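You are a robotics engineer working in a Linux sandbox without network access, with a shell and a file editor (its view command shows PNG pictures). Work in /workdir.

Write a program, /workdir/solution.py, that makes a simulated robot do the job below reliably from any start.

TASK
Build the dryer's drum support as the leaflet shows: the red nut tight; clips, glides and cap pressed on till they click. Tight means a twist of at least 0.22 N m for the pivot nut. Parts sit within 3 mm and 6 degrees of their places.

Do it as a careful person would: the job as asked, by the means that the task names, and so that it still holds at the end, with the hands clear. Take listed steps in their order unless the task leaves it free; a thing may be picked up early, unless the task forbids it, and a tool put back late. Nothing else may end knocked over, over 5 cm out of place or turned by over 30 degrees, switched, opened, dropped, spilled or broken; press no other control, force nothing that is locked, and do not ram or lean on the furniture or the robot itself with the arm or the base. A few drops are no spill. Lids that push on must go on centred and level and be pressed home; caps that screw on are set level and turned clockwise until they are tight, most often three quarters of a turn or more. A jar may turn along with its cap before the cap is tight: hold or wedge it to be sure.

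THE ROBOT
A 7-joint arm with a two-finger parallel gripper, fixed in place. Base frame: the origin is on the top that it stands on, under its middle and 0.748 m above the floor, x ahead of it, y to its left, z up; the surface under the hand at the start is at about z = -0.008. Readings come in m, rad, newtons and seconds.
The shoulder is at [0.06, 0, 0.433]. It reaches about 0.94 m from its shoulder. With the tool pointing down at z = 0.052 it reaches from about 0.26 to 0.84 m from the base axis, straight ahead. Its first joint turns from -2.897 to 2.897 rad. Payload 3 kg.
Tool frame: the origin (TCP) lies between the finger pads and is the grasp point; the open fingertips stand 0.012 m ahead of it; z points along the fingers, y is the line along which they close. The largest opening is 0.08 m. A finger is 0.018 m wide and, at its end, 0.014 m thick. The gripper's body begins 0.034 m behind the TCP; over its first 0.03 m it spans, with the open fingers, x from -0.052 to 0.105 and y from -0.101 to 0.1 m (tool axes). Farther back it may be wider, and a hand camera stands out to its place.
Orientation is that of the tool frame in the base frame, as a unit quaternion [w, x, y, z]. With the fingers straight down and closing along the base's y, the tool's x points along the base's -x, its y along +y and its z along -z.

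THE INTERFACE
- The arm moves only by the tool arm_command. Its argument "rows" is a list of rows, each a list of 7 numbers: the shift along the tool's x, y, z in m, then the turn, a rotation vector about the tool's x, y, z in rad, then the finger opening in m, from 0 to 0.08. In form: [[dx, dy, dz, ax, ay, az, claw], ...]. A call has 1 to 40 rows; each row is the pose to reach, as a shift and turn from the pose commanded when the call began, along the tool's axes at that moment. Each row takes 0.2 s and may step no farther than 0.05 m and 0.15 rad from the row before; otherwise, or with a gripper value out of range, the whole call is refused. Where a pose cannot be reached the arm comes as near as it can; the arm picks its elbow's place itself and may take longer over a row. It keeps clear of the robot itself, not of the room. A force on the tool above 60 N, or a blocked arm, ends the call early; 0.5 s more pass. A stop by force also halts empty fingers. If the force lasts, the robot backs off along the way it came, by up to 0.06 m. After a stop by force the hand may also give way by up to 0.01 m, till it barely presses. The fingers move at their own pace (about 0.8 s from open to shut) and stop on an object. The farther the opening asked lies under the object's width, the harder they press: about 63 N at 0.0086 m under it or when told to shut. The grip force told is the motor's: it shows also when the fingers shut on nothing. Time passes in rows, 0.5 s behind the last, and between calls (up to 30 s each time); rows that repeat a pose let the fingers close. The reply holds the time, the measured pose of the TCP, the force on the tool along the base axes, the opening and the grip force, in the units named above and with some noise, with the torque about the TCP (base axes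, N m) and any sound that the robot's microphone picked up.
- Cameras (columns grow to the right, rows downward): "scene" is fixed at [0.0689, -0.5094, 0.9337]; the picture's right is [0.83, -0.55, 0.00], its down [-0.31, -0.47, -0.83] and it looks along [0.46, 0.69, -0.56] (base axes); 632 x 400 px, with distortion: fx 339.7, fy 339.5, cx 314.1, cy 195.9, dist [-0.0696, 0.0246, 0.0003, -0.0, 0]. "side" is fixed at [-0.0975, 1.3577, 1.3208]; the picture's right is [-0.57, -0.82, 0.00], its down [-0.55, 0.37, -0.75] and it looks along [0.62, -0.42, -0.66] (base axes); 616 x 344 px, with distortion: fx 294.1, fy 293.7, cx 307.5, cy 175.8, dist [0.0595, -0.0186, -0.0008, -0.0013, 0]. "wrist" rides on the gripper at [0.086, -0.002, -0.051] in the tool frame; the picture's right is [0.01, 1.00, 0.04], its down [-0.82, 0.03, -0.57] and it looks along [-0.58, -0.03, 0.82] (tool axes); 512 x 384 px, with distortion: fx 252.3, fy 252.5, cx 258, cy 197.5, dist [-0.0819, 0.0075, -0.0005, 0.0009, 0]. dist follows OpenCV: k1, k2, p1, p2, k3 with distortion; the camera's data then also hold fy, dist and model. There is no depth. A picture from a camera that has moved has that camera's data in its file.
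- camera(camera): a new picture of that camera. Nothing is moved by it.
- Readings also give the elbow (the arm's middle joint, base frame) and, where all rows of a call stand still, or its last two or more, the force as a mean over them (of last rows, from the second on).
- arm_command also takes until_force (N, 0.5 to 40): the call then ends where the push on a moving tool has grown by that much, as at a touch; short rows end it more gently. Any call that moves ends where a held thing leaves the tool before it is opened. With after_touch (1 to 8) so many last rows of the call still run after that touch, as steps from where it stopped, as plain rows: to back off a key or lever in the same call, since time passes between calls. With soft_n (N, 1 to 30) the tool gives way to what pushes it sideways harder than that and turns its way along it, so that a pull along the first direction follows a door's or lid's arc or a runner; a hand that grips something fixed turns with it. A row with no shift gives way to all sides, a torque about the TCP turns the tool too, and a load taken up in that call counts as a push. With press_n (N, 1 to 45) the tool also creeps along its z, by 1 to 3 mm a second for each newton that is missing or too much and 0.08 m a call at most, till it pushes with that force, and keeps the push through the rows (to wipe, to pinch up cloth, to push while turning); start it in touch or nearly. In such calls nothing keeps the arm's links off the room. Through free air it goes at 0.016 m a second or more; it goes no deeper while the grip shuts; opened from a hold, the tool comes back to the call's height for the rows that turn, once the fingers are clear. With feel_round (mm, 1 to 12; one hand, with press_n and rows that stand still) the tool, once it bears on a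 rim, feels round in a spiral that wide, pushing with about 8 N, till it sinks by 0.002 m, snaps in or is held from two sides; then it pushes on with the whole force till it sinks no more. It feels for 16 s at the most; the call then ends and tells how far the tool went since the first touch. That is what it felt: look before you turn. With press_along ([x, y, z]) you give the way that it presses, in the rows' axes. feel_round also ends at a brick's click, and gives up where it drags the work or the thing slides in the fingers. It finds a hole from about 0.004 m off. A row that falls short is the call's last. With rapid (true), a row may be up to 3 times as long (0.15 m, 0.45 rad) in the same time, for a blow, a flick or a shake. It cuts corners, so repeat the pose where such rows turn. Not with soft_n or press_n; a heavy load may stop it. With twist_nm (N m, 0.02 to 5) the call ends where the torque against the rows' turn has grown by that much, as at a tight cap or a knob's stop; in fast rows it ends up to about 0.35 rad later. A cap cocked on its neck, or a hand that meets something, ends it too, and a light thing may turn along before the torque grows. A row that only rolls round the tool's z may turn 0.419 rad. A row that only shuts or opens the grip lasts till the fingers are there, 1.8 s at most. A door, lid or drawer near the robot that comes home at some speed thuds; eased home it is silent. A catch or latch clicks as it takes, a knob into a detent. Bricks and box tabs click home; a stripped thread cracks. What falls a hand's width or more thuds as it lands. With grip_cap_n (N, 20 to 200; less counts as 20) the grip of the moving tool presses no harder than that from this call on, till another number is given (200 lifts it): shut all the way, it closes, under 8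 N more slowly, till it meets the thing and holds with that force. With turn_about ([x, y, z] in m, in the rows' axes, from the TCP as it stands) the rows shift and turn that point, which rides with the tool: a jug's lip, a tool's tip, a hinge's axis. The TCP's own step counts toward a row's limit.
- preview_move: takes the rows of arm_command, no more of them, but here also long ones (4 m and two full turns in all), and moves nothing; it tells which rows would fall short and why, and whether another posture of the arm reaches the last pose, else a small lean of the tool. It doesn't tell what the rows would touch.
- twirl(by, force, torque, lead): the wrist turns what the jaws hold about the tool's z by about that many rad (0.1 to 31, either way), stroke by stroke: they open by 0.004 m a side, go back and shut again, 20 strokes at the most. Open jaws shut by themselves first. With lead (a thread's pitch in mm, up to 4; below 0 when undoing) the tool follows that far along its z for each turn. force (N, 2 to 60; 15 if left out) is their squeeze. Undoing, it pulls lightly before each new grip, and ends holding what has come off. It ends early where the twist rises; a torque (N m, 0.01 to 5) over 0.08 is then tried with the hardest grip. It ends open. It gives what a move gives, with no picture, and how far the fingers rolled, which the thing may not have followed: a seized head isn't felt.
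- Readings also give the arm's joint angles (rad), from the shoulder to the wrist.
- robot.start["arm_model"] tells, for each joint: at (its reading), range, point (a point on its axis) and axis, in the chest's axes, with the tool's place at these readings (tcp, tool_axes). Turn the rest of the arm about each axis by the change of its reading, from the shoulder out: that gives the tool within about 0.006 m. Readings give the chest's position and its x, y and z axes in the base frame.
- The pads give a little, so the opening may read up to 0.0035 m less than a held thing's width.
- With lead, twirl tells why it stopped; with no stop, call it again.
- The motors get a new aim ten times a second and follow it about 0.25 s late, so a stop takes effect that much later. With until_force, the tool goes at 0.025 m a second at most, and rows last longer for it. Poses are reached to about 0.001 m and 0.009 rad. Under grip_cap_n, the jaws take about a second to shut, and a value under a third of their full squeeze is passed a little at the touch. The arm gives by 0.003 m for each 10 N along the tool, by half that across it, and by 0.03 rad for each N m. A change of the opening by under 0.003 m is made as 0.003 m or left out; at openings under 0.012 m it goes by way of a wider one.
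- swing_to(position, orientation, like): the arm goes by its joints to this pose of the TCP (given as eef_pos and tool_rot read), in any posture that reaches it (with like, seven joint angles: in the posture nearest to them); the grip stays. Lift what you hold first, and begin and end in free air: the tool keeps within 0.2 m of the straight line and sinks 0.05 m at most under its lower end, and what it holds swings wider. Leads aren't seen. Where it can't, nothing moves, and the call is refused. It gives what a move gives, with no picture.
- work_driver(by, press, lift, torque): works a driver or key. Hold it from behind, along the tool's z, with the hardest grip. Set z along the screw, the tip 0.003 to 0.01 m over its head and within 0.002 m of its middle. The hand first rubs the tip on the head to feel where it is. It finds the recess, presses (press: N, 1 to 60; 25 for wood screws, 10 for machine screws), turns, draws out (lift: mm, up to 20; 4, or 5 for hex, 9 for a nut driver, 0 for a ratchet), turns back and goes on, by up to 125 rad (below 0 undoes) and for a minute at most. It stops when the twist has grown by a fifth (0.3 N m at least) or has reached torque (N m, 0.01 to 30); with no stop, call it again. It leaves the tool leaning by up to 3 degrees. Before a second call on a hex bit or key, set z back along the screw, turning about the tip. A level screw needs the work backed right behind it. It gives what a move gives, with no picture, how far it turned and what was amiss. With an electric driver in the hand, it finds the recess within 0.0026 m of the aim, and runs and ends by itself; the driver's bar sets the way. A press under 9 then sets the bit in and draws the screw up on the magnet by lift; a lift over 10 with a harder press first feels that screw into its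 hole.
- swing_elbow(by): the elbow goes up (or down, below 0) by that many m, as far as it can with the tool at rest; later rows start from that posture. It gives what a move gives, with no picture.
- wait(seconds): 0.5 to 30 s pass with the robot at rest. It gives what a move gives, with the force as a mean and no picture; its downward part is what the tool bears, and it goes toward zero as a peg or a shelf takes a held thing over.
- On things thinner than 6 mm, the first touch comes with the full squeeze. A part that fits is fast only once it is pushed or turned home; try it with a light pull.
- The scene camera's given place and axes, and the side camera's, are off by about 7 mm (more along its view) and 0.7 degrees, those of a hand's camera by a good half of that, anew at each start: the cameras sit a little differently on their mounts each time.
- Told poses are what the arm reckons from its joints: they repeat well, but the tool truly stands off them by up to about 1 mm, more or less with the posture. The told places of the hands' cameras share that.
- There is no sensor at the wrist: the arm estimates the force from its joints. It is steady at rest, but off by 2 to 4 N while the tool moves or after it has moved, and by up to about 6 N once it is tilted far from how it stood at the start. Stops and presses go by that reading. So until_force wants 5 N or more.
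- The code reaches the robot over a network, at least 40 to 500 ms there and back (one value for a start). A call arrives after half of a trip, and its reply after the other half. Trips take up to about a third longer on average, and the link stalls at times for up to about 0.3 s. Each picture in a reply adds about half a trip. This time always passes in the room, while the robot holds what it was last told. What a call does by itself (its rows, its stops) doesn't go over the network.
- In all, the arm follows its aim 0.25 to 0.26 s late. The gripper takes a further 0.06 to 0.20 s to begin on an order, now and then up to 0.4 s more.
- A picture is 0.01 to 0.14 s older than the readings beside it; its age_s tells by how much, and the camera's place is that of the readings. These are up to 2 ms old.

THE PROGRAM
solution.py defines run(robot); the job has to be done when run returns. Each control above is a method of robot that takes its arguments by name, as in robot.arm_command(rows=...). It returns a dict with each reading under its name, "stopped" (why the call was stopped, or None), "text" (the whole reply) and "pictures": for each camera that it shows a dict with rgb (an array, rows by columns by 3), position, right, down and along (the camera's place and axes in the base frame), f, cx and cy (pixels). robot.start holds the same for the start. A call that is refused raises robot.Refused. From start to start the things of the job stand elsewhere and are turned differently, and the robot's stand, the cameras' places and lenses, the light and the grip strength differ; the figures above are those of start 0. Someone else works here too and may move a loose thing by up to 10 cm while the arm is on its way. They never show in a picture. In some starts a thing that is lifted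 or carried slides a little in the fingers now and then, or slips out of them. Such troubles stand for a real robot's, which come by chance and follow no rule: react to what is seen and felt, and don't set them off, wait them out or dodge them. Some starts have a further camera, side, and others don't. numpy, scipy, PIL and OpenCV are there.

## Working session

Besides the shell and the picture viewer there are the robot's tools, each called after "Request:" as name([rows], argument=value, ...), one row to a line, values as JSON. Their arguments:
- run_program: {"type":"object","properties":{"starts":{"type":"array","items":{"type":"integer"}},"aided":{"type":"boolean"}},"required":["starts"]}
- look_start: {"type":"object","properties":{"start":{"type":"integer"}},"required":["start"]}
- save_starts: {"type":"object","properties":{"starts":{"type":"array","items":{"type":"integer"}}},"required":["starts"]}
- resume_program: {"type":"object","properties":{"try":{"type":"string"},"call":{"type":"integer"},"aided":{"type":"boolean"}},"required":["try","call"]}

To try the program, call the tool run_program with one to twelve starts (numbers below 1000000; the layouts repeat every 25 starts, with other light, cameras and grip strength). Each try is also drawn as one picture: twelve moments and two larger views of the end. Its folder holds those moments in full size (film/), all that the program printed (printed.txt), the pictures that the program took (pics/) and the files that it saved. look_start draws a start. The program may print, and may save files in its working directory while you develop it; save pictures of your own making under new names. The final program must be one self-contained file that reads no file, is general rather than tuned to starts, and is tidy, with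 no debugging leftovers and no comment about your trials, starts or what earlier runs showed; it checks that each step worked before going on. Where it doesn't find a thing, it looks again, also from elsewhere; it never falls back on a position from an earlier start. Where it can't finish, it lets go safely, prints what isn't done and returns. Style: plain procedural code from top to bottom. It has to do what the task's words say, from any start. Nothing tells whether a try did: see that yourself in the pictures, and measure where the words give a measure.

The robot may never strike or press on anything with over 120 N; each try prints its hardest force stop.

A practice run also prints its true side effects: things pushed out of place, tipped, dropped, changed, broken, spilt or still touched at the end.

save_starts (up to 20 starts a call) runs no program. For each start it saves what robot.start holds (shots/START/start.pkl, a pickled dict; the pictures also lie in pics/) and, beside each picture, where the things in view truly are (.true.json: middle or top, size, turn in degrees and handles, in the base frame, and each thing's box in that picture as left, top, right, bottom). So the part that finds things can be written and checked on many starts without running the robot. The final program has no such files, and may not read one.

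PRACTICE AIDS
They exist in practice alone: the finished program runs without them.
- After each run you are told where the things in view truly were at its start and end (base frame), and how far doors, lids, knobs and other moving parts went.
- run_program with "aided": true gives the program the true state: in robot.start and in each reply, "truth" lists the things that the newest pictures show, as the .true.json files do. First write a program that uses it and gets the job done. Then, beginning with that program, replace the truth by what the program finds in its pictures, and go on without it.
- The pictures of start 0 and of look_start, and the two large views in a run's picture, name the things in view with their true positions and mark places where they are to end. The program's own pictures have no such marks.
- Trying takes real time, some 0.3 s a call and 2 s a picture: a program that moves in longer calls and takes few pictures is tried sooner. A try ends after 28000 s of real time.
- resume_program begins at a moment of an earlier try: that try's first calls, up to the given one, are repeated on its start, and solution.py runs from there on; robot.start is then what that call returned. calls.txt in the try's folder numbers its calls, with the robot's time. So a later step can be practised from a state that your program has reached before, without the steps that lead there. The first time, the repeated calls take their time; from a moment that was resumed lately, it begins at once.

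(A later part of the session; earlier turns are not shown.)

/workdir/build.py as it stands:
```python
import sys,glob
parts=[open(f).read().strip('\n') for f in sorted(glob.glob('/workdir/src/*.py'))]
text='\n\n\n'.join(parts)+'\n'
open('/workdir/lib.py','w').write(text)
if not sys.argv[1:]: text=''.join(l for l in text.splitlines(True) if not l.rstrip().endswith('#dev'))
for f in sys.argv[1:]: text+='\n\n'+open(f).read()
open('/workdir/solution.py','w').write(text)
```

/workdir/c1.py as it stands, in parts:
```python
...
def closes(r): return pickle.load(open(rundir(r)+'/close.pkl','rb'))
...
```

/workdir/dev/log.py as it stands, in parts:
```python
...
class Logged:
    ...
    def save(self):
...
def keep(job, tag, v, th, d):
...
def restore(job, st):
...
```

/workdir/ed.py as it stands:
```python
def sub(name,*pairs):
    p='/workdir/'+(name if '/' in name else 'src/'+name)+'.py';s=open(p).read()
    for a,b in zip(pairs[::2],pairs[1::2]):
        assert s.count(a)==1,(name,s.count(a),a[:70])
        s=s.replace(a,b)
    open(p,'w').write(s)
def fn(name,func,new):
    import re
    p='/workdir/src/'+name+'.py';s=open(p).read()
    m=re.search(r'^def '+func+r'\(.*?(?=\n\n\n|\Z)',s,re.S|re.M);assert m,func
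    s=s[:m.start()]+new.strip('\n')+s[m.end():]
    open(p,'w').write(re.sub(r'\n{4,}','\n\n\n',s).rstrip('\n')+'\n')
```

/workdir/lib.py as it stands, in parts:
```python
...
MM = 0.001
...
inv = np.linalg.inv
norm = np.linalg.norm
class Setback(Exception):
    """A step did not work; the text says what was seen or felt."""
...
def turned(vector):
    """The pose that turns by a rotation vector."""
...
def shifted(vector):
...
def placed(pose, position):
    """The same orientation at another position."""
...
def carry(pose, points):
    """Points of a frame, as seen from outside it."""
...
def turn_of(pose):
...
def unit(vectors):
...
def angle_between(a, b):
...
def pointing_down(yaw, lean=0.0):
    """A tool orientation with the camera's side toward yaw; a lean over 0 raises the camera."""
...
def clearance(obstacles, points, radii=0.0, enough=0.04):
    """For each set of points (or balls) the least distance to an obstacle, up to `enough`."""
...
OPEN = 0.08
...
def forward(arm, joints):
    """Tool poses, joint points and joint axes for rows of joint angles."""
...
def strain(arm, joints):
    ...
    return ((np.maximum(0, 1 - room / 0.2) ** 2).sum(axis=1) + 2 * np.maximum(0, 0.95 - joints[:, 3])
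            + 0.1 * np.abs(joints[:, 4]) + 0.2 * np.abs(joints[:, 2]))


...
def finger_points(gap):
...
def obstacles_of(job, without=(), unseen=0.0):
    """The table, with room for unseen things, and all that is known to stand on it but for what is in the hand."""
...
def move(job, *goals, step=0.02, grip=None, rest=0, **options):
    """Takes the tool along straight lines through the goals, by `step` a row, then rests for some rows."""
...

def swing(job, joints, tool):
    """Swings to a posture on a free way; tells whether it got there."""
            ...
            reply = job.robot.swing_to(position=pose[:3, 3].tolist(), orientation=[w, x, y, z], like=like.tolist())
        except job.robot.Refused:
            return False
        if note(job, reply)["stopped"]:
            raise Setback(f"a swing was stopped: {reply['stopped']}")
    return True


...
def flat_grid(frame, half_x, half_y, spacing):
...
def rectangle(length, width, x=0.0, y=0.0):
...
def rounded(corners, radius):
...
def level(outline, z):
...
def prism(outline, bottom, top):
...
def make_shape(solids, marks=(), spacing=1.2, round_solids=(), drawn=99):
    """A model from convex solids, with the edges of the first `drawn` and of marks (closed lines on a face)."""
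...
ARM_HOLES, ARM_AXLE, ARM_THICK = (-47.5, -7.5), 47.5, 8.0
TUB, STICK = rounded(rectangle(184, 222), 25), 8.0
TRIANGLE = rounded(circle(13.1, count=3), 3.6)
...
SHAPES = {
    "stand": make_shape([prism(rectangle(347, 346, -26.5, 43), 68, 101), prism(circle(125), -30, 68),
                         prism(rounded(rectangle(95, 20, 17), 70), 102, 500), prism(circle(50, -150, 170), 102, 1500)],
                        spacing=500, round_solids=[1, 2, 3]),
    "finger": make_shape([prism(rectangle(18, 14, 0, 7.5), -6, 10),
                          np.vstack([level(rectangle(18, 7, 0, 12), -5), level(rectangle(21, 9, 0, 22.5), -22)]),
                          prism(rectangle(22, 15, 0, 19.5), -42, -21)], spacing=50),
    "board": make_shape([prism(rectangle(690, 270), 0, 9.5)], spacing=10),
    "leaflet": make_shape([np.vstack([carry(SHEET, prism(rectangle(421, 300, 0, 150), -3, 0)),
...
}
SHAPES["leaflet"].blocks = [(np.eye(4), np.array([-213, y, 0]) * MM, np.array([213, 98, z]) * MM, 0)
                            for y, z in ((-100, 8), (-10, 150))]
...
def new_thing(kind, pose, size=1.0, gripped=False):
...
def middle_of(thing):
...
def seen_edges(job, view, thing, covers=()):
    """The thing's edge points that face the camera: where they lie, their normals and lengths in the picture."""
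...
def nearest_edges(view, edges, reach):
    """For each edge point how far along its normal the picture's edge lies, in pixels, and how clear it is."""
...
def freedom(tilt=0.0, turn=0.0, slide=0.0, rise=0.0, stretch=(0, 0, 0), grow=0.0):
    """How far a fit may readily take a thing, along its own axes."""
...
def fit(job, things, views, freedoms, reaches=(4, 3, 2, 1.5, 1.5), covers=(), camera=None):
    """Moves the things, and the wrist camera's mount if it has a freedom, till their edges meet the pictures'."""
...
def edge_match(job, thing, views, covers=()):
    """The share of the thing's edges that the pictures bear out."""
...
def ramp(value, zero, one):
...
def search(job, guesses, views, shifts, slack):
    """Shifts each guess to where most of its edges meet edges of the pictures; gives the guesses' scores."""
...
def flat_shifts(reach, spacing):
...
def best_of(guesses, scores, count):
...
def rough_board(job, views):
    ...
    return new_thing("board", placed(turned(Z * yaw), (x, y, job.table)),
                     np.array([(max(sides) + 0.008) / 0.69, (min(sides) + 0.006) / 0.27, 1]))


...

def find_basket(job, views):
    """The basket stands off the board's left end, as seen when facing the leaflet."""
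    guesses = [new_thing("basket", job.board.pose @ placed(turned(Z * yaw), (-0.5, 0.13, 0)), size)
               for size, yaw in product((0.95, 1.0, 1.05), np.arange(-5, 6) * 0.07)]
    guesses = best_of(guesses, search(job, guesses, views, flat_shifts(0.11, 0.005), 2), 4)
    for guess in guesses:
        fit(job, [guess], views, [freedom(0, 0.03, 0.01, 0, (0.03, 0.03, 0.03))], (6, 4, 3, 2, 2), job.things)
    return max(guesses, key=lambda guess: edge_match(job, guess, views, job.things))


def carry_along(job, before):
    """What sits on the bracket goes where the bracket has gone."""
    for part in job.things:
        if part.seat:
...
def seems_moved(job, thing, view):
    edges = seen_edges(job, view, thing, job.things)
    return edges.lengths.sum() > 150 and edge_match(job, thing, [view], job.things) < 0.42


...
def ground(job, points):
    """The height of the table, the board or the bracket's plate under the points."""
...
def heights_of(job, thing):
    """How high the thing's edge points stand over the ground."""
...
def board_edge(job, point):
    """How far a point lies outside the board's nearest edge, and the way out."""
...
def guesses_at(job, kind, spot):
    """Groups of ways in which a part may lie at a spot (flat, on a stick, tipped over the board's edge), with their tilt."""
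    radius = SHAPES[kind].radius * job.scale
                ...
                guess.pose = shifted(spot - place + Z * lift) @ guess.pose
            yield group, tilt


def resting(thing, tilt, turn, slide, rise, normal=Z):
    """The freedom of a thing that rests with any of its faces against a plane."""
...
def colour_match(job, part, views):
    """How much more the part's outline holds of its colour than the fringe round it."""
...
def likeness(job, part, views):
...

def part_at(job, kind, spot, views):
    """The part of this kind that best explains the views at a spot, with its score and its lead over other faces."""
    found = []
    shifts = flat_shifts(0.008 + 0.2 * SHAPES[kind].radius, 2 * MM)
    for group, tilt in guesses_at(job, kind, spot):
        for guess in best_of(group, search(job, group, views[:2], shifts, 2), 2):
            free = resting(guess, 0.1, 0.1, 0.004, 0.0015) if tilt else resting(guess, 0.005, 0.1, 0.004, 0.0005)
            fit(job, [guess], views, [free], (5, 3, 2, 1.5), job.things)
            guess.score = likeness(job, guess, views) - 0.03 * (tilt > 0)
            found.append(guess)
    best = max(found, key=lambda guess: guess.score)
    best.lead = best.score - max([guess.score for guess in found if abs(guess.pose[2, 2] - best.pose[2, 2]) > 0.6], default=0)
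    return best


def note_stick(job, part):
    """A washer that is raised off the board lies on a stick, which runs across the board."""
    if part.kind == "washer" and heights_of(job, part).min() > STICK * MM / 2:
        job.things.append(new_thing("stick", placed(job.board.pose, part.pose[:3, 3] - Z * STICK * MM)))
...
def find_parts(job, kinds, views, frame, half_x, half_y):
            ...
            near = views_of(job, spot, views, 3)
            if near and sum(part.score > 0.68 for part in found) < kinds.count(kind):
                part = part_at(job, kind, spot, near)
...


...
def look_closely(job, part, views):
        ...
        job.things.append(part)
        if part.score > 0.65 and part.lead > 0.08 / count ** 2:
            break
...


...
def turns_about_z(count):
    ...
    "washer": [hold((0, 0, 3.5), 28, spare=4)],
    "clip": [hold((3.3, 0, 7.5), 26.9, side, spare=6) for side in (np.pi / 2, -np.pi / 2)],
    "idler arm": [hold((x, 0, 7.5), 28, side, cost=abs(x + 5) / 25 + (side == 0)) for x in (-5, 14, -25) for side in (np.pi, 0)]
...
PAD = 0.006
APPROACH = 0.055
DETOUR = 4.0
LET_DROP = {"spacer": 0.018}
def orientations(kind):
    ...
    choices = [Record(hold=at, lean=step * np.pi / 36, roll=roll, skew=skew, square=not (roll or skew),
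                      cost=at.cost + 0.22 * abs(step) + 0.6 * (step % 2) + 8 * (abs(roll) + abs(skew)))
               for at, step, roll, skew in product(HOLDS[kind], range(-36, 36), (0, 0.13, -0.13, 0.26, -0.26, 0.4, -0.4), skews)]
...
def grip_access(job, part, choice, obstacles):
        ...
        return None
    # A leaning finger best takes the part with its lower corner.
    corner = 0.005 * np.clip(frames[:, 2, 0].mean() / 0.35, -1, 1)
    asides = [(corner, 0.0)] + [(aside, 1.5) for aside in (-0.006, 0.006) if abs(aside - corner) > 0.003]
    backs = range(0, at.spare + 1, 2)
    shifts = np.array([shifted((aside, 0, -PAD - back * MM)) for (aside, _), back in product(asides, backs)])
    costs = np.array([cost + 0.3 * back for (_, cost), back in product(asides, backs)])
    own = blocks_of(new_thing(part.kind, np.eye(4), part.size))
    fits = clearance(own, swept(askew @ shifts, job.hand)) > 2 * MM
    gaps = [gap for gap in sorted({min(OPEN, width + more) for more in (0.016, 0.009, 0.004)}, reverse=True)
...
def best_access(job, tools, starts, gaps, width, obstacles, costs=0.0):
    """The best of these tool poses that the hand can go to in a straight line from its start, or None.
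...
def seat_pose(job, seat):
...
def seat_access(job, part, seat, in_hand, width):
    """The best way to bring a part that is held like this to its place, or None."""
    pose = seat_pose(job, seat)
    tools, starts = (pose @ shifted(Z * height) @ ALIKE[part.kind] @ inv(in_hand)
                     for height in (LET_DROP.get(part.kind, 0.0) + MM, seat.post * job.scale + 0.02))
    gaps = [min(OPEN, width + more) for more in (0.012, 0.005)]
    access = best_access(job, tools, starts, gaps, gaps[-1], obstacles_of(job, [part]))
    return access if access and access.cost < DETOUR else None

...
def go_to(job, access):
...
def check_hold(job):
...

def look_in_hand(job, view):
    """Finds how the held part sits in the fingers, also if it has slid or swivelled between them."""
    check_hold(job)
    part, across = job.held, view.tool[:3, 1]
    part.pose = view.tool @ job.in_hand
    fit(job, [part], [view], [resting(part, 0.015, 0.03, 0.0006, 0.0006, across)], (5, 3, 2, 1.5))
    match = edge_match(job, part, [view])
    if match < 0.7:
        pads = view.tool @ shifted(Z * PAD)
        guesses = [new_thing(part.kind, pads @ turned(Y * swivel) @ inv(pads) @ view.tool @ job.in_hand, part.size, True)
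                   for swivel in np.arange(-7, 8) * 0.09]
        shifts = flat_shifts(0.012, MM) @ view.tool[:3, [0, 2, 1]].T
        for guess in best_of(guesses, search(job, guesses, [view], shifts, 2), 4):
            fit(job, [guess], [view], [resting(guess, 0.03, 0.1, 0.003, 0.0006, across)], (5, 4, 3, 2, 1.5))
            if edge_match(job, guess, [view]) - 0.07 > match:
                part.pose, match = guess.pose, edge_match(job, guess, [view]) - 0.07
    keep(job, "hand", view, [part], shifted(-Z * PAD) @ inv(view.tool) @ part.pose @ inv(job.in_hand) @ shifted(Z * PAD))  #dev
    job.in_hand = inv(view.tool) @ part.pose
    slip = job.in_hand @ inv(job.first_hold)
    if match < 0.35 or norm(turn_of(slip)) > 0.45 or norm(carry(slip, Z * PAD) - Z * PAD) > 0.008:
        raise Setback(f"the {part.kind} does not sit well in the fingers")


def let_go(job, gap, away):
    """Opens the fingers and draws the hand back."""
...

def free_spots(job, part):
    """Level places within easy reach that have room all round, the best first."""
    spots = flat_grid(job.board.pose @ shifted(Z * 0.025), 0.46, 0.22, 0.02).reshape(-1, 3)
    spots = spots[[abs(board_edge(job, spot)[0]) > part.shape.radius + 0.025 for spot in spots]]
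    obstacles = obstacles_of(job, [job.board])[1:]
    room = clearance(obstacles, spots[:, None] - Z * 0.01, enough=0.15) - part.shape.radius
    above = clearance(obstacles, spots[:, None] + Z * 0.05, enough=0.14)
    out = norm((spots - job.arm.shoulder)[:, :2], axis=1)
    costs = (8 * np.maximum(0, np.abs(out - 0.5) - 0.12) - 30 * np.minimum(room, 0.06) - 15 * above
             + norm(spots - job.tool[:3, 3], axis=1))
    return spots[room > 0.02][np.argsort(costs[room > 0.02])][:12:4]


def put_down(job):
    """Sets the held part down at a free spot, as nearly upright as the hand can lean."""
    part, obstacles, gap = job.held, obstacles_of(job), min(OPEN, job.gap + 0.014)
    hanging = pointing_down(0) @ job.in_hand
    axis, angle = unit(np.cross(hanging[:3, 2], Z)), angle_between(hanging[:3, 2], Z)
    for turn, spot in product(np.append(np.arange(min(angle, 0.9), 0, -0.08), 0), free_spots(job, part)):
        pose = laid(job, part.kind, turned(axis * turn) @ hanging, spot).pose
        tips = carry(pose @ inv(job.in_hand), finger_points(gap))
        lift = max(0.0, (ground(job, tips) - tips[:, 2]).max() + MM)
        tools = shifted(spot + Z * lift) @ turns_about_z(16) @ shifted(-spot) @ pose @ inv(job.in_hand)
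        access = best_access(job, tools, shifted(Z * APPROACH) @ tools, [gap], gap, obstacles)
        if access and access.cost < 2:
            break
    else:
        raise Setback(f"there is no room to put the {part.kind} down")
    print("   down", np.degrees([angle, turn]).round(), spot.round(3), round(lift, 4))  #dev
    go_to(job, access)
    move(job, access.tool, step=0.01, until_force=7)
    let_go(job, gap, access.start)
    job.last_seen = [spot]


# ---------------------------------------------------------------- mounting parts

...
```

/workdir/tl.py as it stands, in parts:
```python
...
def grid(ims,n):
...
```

```bash
cd /workdir && g() { awk -v k=$2 -v t=$3 '/=====/{c=$2} c==k && $1 ~ t"@" {sub(/.*@/,"",$1); print $1}' runs/010_start$1/dev.txt | head -${4:-1}; }; python3 c1.py 010_start101 156 $(g 101 glide hand) $(g 101 glide after) 010_start123 338 $(g 123 pulley pre) $(g 123 pulley hand) 010_start105 316 275 $(g 105 glide pre 2) $(g 105 pulley after)
```

```text
(no output)
```

View /workdir/v/a.png

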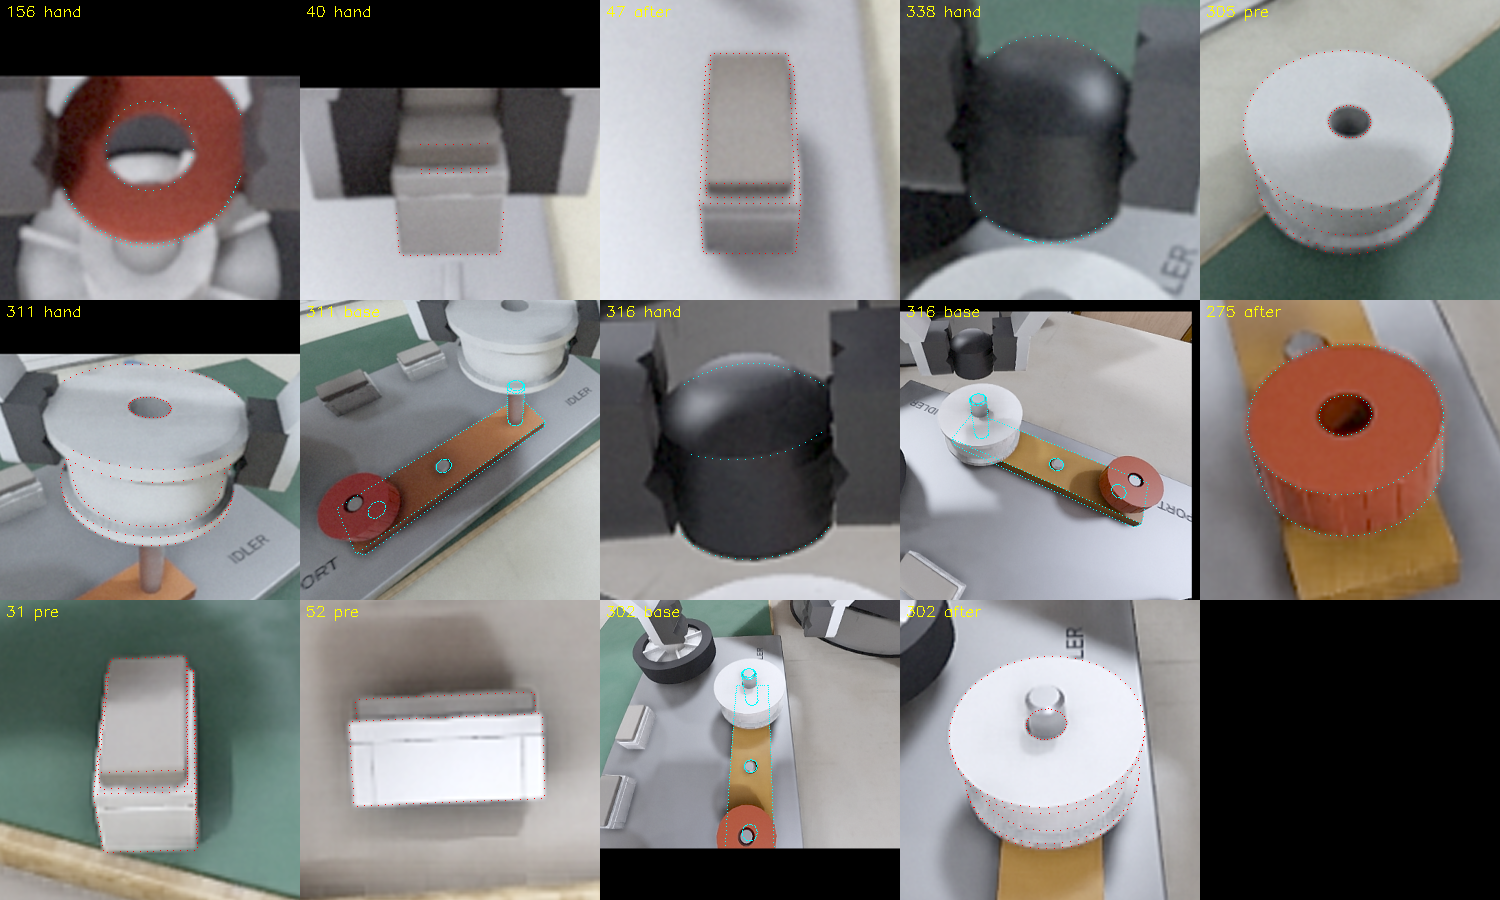

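```bash
cd /workdir && cat > h1.py <<'E'
from w import *
ims=[]
for r,ns in (('010_start114',range(1,160)),):
    job,view,log=at(r,134);b=job.basket
    V=[view(n) for n in ns if log[n-1][0]=='camera'];V=sorted(V,key=lambda v:-seen_edges(job,v,b,job.things).lengths.sum())[:6]
    for v in V:
        p=seen_edges(job,v,b,job.things).pixels;c=(p.min(0)+p.max(0))/2;h=np.ptp(p,axis=0).max()/2+25
        im=draw(job,v,[b],np.r_[c-h,c+h],f=560,others=job.things);m=(im==(255,0,0)).all(2);im[cv2.dilate(m.astype(np.uint8),np.ones((2,2)))>0]=(255,0,0);ims.append(im[::-1,::-1]);print(v.n,round(edge_match(job,b,[v],job.things),2),end='; ')
print(b.size)
save('a',grid(ims,3))
E
python3 h1.py; grep -ho '"name": "[^"]*"' shots/*/pics/*.true.json | sort | uniq -c | sort -rn | awk '{$2="";print}' | tr '\n' ';' | cut -c1-1200
```

```text
151 0.74; 128 0.72; 138 0.74; 133 0.68; 156 0.64; 143 0.55; [0.91352105 0.96649287 0.97801583]
162  "triangle clip";162  "drum roller";162  "drum glide";159  "fiber washer";153  "brass spacer";81  "pivot nut";81  "idler pulley";81  "idler arm";81  "drum support bracket";81  "axle cap";42  "green work board";24  "drum support leaflet";3  "orange t-shirt";
```

View /workdir/v/a.png

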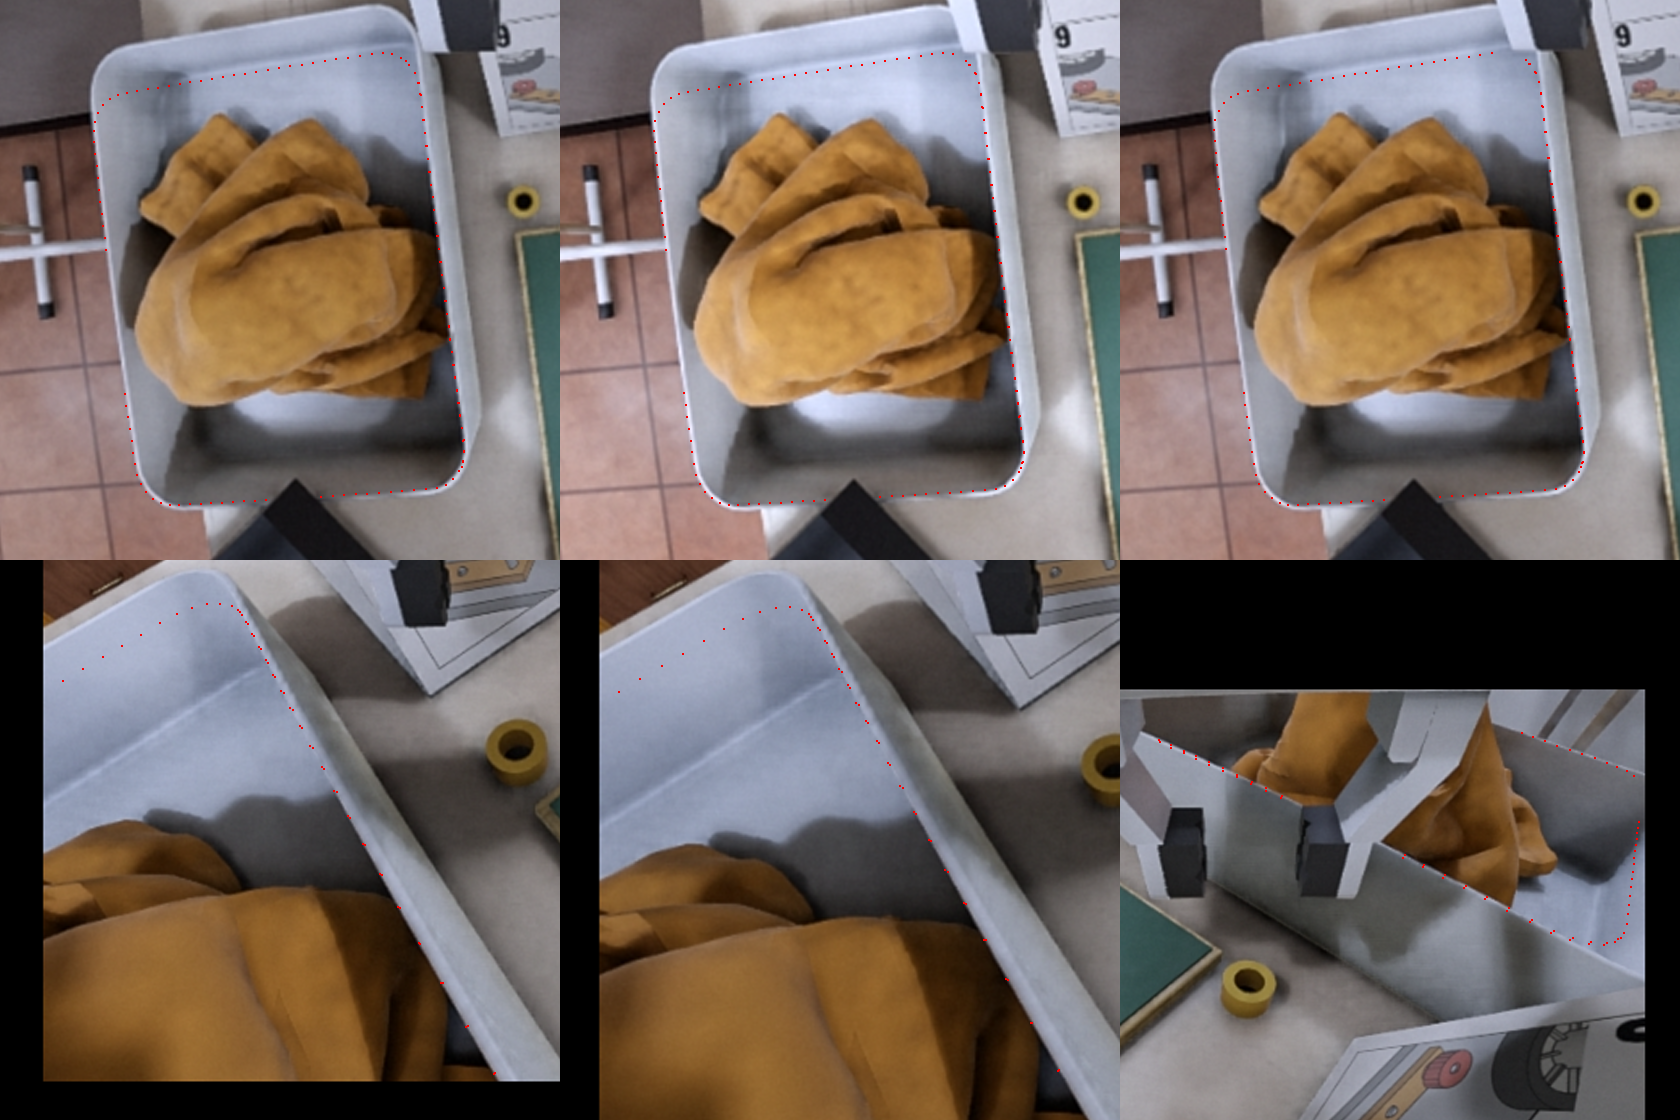

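```bash
cd /workdir && python3 - <<'E'
from ed import *
sub('31_models','''make_shape([prism(rectangle(690, 270), 0, 9.5)], spacing=10),''',
'''make_shape([prism(rectangle(692, 272), 0, 9.5)], [(level(rectangle(*MAT), 9.5), Z)], spacing=10, drawn=0),''',
"TUB, STICK = rounded(rectangle(184, 222), 25), 8.0","MAT, TUB, STICK = (681, 261), rounded(rectangle(184, 222), 25), 8.0",
'''SHAPES["leaflet"].blocks = [''','''SHAPES["basket"].blocks[:2] = [(np.eye(4), np.array([-120, -139, 0]) * MM, np.array([120, 139, 61]) * MM, 0.025)]
SHAPES["leaflet"].blocks = [''')
sub('50_find','''                     np.array([(max(sides) + 0.008) / 0.69, (min(sides) + 0.006) / 0.27, 1]))''',
'''                     np.array([max(sides) / MM / MAT[0], min(sides) / MM / MAT[1], 1]))''')
fn('50_find','find_basket','''
def find_basket(job, views):
    """The basket stands off the board's left end, as seen when facing the leaflet."""
    guesses = [new_thing("basket", job.board.pose @ placed(turned(Z * yaw), (-0.5, 0.13, 0)), size)
               for size, yaw in product((0.94, 1.0, 1.06), np.arange(-5, 6) * 0.07)]
    guesses = [new_thing("basket", guess.pose, np.array([wide, long, 1]))
               for guess in best_of(guesses, search(job, guesses, views, flat_shifts(0.11, 0.005), 2), 2)
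               for wide, long in product(np.arange(0.9, 1.11, 0.04), repeat=2)]
    guesses = best_of(guesses, search(job, guesses, views, flat_shifts(0.032, 0.004), 2), 5)
    for guess in guesses:
        fit(job, [guess], views, [freedom(0, 0.03, 0.01, 0, (0.02, 0.02, 0.04))], (6, 4, 3, 2, 2), job.things)
    return max(guesses, key=lambda guess: edge_match(job, guess, views, job.things))
''')
sub('50_find',"job.things) < 0.42","job.things) < 0.38")
fn('40_fit','edge_match','''
def edge_lengths(job, thing, views, covers=()):
    """The length of the thing's edges that the pictures bear out, and of all that they should show, in pixels."""
    met, length = 0.0, 1e-9
    for view in views:
        edges = seen_edges(job, view, thing, covers)
        if len(edges.pixels) > 5:
            offset, clear = nearest_edges(view, edges, 2)
            met += (edges.lengths * clear * np.exp(-0.5 * offset ** 2)).sum()
            length += edges.lengths.sum()
    return met, length


def edge_match(job, thing, views, covers=()):
    met, length = edge_lengths(job, thing, views, covers)
    return met / length


def evidence(job, thing, views, covers=()):
    """For a choice between poses: edges that are borne out speak for one, the others against it."""
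    met, length = edge_lengths(job, thing, views, covers)
    return met ** 2.5 / length ** 2
''')
fn('55_parts','part_at','''
def part_at(job, kind, spot, views):
    """The part of this kind that best explains the views at a spot, with its score and its lead over other faces."""
    found = []
    shifts = flat_shifts(0.008 + 0.2 * SHAPES[kind].radius, 2 * MM)
    for group, tilt, lift in guesses_at(job, kind, spot):
        for guess in best_of(group, search(job, group, views[:2], shifts, 2), 2):
            free = resting(guess, 0.1, 0.1, 0.004, 0.0015) if tilt else resting(guess, 0.005, 0.1, 0.004, 0.0005)
            fit(job, [guess], views, [free], (5, 3, 2, 1.5), job.things)
            afloat = ramp(abs(heights_of(job, guess).min() - lift), 1.2 * MM, 5 * MM)
            guess.weight = (evidence(job, guess, views, job.things) * (0.4 + 0.6 * colour_match(job, guess, views))
                            * (1 - 0.08 * (tilt > 0) - 0.25 * afloat)) + 1e-9
            found.append(guess)
    best = max(found, key=lambda guess: guess.weight)
    rivals = [guess.weight for guess in found if abs(guess.pose[2, 2] - best.pose[2, 2]) > 0.6]
    best.score, best.lead = likeness(job, best, views), 1 - max(rivals, default=0) / best.weight
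    return best
''')
sub('55_parts',"yield group, tilt\n","yield group, tilt, lift\n","Groups of ways in which a part may lie at a spot (flat, on a stick, tipped over the board's edge), with their tilt.",
"Groups of ways in which a part may lie at a spot, each with its tilt over the board's edge and its lift by a stick.")
sub('58_survey',"part.lead > 0.08 / count ** 2","part.lead > 0.16 / count","part.score > 0.65","part.score > 0.6")
sub('10_arm',"+ 0.1 * np.abs(joints[:, 4])","+ 0.25 * np.abs(joints[:, 4])",
'''def swing(job, joints, tool):''','''def swing(job, joints, tool, tries=3):''',
'''        except job.robot.Refused:
            return False
''','''        except job.robot.Refused:
            # Rows can still get the arm out of a posture from which it will not swing.
            some = (like - job.joints) * min(1, 0.7 / np.abs(like - job.joints).max())
            move(job, *forward(job.arm, np.linspace(job.joints, job.joints + some, 5)[1:])[0], step=0.03)
            return tries > 1 and swing(job, joints, tool, tries - 1)
''')
sub('60_plan',"26.9, side, spare=6)","26.9, side)",
'''    # A leaning finger best takes the part with its lower corner.
    corner = 0.005 * np.clip(frames[:, 2, 0].mean() / 0.35, -1, 1)
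    asides = [(corner, 0.0)] + [(aside, 1.5) for aside in (-0.006, 0.006) if abs(aside - corner) > 0.003]
    backs = range(0, at.spare + 1, 2)
    shifts = np.array([shifted((aside, 0, -PAD - back * MM)) for (aside, _), back in product(asides, backs)])
''','''    # A leaning finger best takes the part with its lower corner.
    up = unit(frames[:, 2, :3].mean(axis=0) * (1, 0, 1))
    corner = 0.008 * np.clip(up[0] / 0.45, -1, 1)
    asides = [(corner, 0.0)] + [(aside, 1.5) for aside in (-0.005, 0.005) if abs(aside - corner) > 0.0035]
    backs = range(0, at.spare + 1, 2)
    shifts = np.array([shifted(X * aside - Z * (PAD + 0.005) + up * (back - 5) * MM)
                       for (aside, _), back in product(asides, backs)])
''',
"cost=at.cost + 0.22 * abs(step) + 0.6 * (step % 2) + 8 * (abs(roll) + abs(skew)))","cost=at.cost + 0.22 * abs(step) + 0.4 * max(0, abs(step) - 22) + 8 * (abs(roll) + abs(skew)))",
'''    pose = seat_pose(job, seat)
''','''    pose, lowest = seat_pose(job, seat), LET_DROP.get(part.kind, 0.0) + (3.5 * MM if job.held else 0.5 * MM)
''',"for height in (LET_DROP.get(part.kind, 0.0) + MM, seat.post","for height in (lowest, seat.post",
"access.cost < DETOUR else None","access.cost < DETOUR * (2 if job.held else 1) else None")
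fn('70_handle','look_in_hand','''
def look_in_hand(job, view):
    """Finds how the held part sits in the fingers, also if it has slid or swivelled between them."""
    check_hold(job)
    part, across = job.held, view.tool[:3, 1]
    part.pose = view.tool @ job.in_hand
    fit(job, [part], [view], [resting(part, 0.015, 0.03, 0.0006, 0.0006, across)], (5, 3, 2, 1.5))
    if edge_match(job, part, [view]) < 0.65:
        pads = view.tool @ shifted(Z * PAD)
        guesses = [new_thing(part.kind, pads @ turned(Y * swivel) @ inv(pads) @ view.tool @ job.in_hand, part.size, True)
                   for swivel in np.arange(-6, 7) * 0.09]
        guesses = best_of(guesses, search(job, guesses, [view], flat_shifts(0.012, MM) @ view.tool[:3, [0, 2, 1]].T, 2), 5)
        for guess in guesses:
            fit(job, [guess], [view], [resting(guess, 0.02, 0.05, 0.002, 0.0006, across)], (5, 4, 3, 2, 1.5))
        best = max(guesses, key=lambda guess: evidence(job, guess, [view]))
        print("   slid?", round(evidence(job, best, [view]) / (evidence(job, part, [view]) + 1e-9), 2))  #dev
        if evidence(job, best, [view]) > 1.6 * evidence(job, part, [view]):
            part.pose = best.pose
    keep(job, "hand", view, [part], shifted(-Z * PAD) @ inv(view.tool) @ part.pose @ inv(job.in_hand) @ shifted(Z * PAD))  #dev
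    job.in_hand = inv(view.tool) @ part.pose
    slip = job.in_hand @ inv(job.first_hold)
    if edge_match(job, part, [view]) < 0.3 or norm(turn_of(slip)) > 0.45 or norm(carry(slip, Z * PAD) - Z * PAD) > 0.008:
        raise Setback(f"the {part.kind} does not sit well in the fingers")
''')
fn('70_handle','free_spots','''
def free_spots(job, part):
    """Level places within easy reach that have room all round, and how awkward they are."""
    spots = flat_grid(job.board.pose @ shifted(Z * 0.025), 0.45, 0.24, 0.03).reshape(-1, 3)
    spots = spots[[abs(board_edge(job, spot)[0]) > part.shape.radius + 0.025 for spot in spots]]
    obstacles = obstacles_of(job, [job.board])[1:]
    room = clearance(obstacles, spots[:, None] - Z * 0.01, enough=0.15) - part.shape.radius
    above = clearance(obstacles, spots[:, None] + Z * 0.05, enough=0.14)
    out, spots[:, 2] = norm((spots - job.arm.shoulder)[:, :2], axis=1), ground(job, spots)
    costs = (8 * np.maximum(0, np.abs(out - 0.5) - 0.12) + 30 * np.maximum(0, 0.06 - room) + 15 * (0.14 - above)
             + norm(spots - job.tool[:3, 3], axis=1) + (spots[:, 2] <= job.table))
    best = [k for k in np.argsort(costs) if room[k] > 0.02][:24]
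    return spots[best], costs[best]
''')
fn('70_handle','put_down','''
def put_down(job):
    """Sets the held part down at a free spot, as nearly upright as the hand can lean."""
    part, obstacles, gap = job.held, obstacles_of(job), min(OPEN, job.gap + 0.014)
    spots, costs = free_spots(job, part)
    hanging = pointing_down(0) @ job.in_hand
    axis, angle = unit(np.cross(hanging[:3, 2], Z)), angle_between(hanging[:3, 2], Z)
    for turn in np.append(np.arange(min(angle, 0.95), 0, -0.05), 0)[:99 * len(spots)]:
        tool = turned(axis * turn) @ pointing_down(0)
        lowest = min(carry(tool @ job.in_hand, part.shape.corners * part.size)[:, 2].min(),
                     carry(tool, finger_points(gap))[:, 2].min() - MM)
        tools = np.vstack([shifted(spot - Z * lowest) @ turns_about_z(12) @ tool for spot in spots])
        access = best_access(job, tools, shifted(Z * APPROACH) @ tools, [gap], gap, obstacles, np.repeat(costs, 12))
        if access and access.cost < costs[0] + 4:
            break
    else:
        raise Setback(f"there is no room to put the {part.kind} down")
    print("   down", np.degrees([angle, turn]).round(), access.tool[:3, 3].round(3), round(access.room, 4))  #dev
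    go_to(job, access)
    move(job, access.tool, step=0.01, until_force=7)
    let_go(job, gap, access.start)
    job.last_seen = [middle_of(part)]
''')
E
python3 build.py dev/log.py
cat > c2.py <<'E'
# c2.py RUNS: redo all first close looks; print the weak ones
from c1 import *
for r in sys.argv[1:]:
    job,view,log=at(r,999);out=[]
    for st,kind,spot,vs,pose in closes(r):
        if len(vs)>2: continue
        restore(job,st);V=[view(n) for n,g in vs];p=part_at(job,kind,spot,V)
        if p.lead<.3 or p.score<.65 or abs(p.pose[2,2]-pose[2,2])>.03: out.append(f'{kind}@{st[0]} {np.degrees(np.arccos(np.clip(p.pose[2,2],-1,1))):.0f}/{np.degrees(np.arccos(np.clip(pose[2,2],-1,1))):.0f} {p.score:.2f} {p.lead:.2f} h{heights_of(job,p).min()*1e3:.1f};')
    print(r,*out)
E
export OMP_NUM_THREADS=1 OPENBLAS_NUM_THREADS=1; python3 c2.py 010_start101 010_start102 010_start105 010_start114 >/tmp/a 2>&1 & python3 c2.py 010_start107 010_start123; wait; cat /tmp/a; cat s0.py
```

```text
010_start107 glide@48 0/0 0.58 0.54 h-0.1; cap@339 180/180 0.77 0.13 h-0.2; cap@363 180/180 0.81 0.27 h-0.1; cap@383 180/180 0.80 0.26 h-0.1; cap@401 180/180 0.79 0.26 h-0.1; cap@437 180/180 0.81 0.22 h-0.1; cap@455 180/180 0.80 0.27 h-0.1; cap@473 180/180 0.79 0.26 h-0.1; cap@491 180/180 0.80 0.24 h-0.2;
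010_start123 glide@49 0/0 0.77 0.25 h-0.4; idler arm@254 0/0 0.62 0.92 h0.0;
010_start101 glide@27 0/0 0.63 0.37 h-0.2;
010_start102 glide@48 0/0 0.78 0.28 h-0.5;
010_start105 glide@64 0/0 0.65 0.25 h-0.7;
010_start114
from m0 import *
import time,sys
ims=[];out={}
for s in SV:
    job,V,T=survey(s);job.white=None;t0=time.time()
    job.white=np.median([brightest(v) for v in V[3:7]],axis=0)
    job.board=b=rough_board(job,V[:1]);job.things.append(b)
    FB=freedom(0,.03,.01,.01,(.03,.03,0))
    fit(job,[b],V[:7],[FB],(10,8,6,4),job.things,freedom(.007,.007,.004,.004));job.table=b.pose[2,3]
    br=find_bracket(job,[V[0]]+V[3:7]);job.things.append(br);t1=time.time()
    fit(job,[b,br],V,[FB,freedom(.03,.03,.005,.005,grow=.02)],(6,4,3,2,2,1.5),job.things,freedom(.007,.007,.004,.004));job.table=b.pose[2,3]
    t2=time.time()
    lf=find_leaflet(job,V[:3]);job.things.append(lf)
    tb=[t for t in T if 'bracket' in t['name']][0];D=inv(job.told_mount)@job.mount
    tl_=[t for t in T+truth(s-100) if 'leaflet' in t['name']]
    print(s,'br',((middle_of(br)-tb['centre'])*1e3).round(1),round((np.degrees(heading(br.pose[:,0]))-tb['yaw']+180)%360-180,1),round(br.size[0]*300-tb['size'][0]*1e3,1),round(edge_match(job,br,V,job.things),2),'cam',np.degrees(turn_of(D)).round(2),(D[:3,3]*1e3).round(1),'tab',round(job.table*1e3-min(t['foot_top_z'][0] for t in T if 'size' in t and not t['tilt'])*1e3,1),'lf',carry(inv(b.pose),lf.pose[:3,3])[:2].round(2),((lf.pose[:2,3]-tl_[0]['centre'][:2])*1e3).round() if tl_ else '',round(edge_match(job,lf,V[:3]),2),'t',round(t1-t0),round(t2-t1),round(time.time()-t2))
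    if carry(inv(b.pose),lf.pose[:3,3])[1]<0: b.pose=b.pose@turned(Z*np.pi)
    for v in V: v.maps={}
    out[s]=(job.mount,job.table,job.white,[(t.kind,t.pose,t.size) for t in job.things])
    G=flat_grid(b.pose@shifted((-.43,0,.06)),.27,.27,.0012)
    v=max(V[:7],key=lambda v:plan_view(job,v,v.rgb,G[::8,:300:8])[1].mean())
    ims.append(plan_view(job,v,v.rgb,G)[0])
pickle.dump(out,open('cal.pkl','wb'))
save('a',cv2.resize(grid(ims,6),None,fx=.7,fy=.7,interpolation=cv2.INTER_AREA))
save('b',grid([draw(job,V[k],job.things[1:],(0,0,512,384),1.8) for k in (1,6)],2))
```

```bash
cd /workdir && ls && wc -l src/*
```

```text
b1.py
both.sh
build.py
c0.py
c1.py
c2.py
cal.pkl
d.py
dev
ed.py
f1.py
g1.py
g2.py
h1.py
k1.py
k2.py
kin.py
l1.py
leaf.py
lib.py
m0.py
m1.py
m2.py
p1.py
p2.py
p3.py
pics
runs
s0.py
shots
solution.py
src
st.py
start0
t1.py
t2.py
t3.py
tl.py
v
w.py
  107 src/00_head.py
  224 src/10_arm.py
  107 src/20_camera.py
   58 src/30_shapes.py
   62 src/31_models.py
  137 src/40_fit.py
  165 src/50_find.py
  216 src/55_parts.py
  126 src/58_survey.py
  149 src/60_plan.py
  113 src/70_handle.py
  181 src/75_mount.py
   54 src/80_job.py
 1699 total
```

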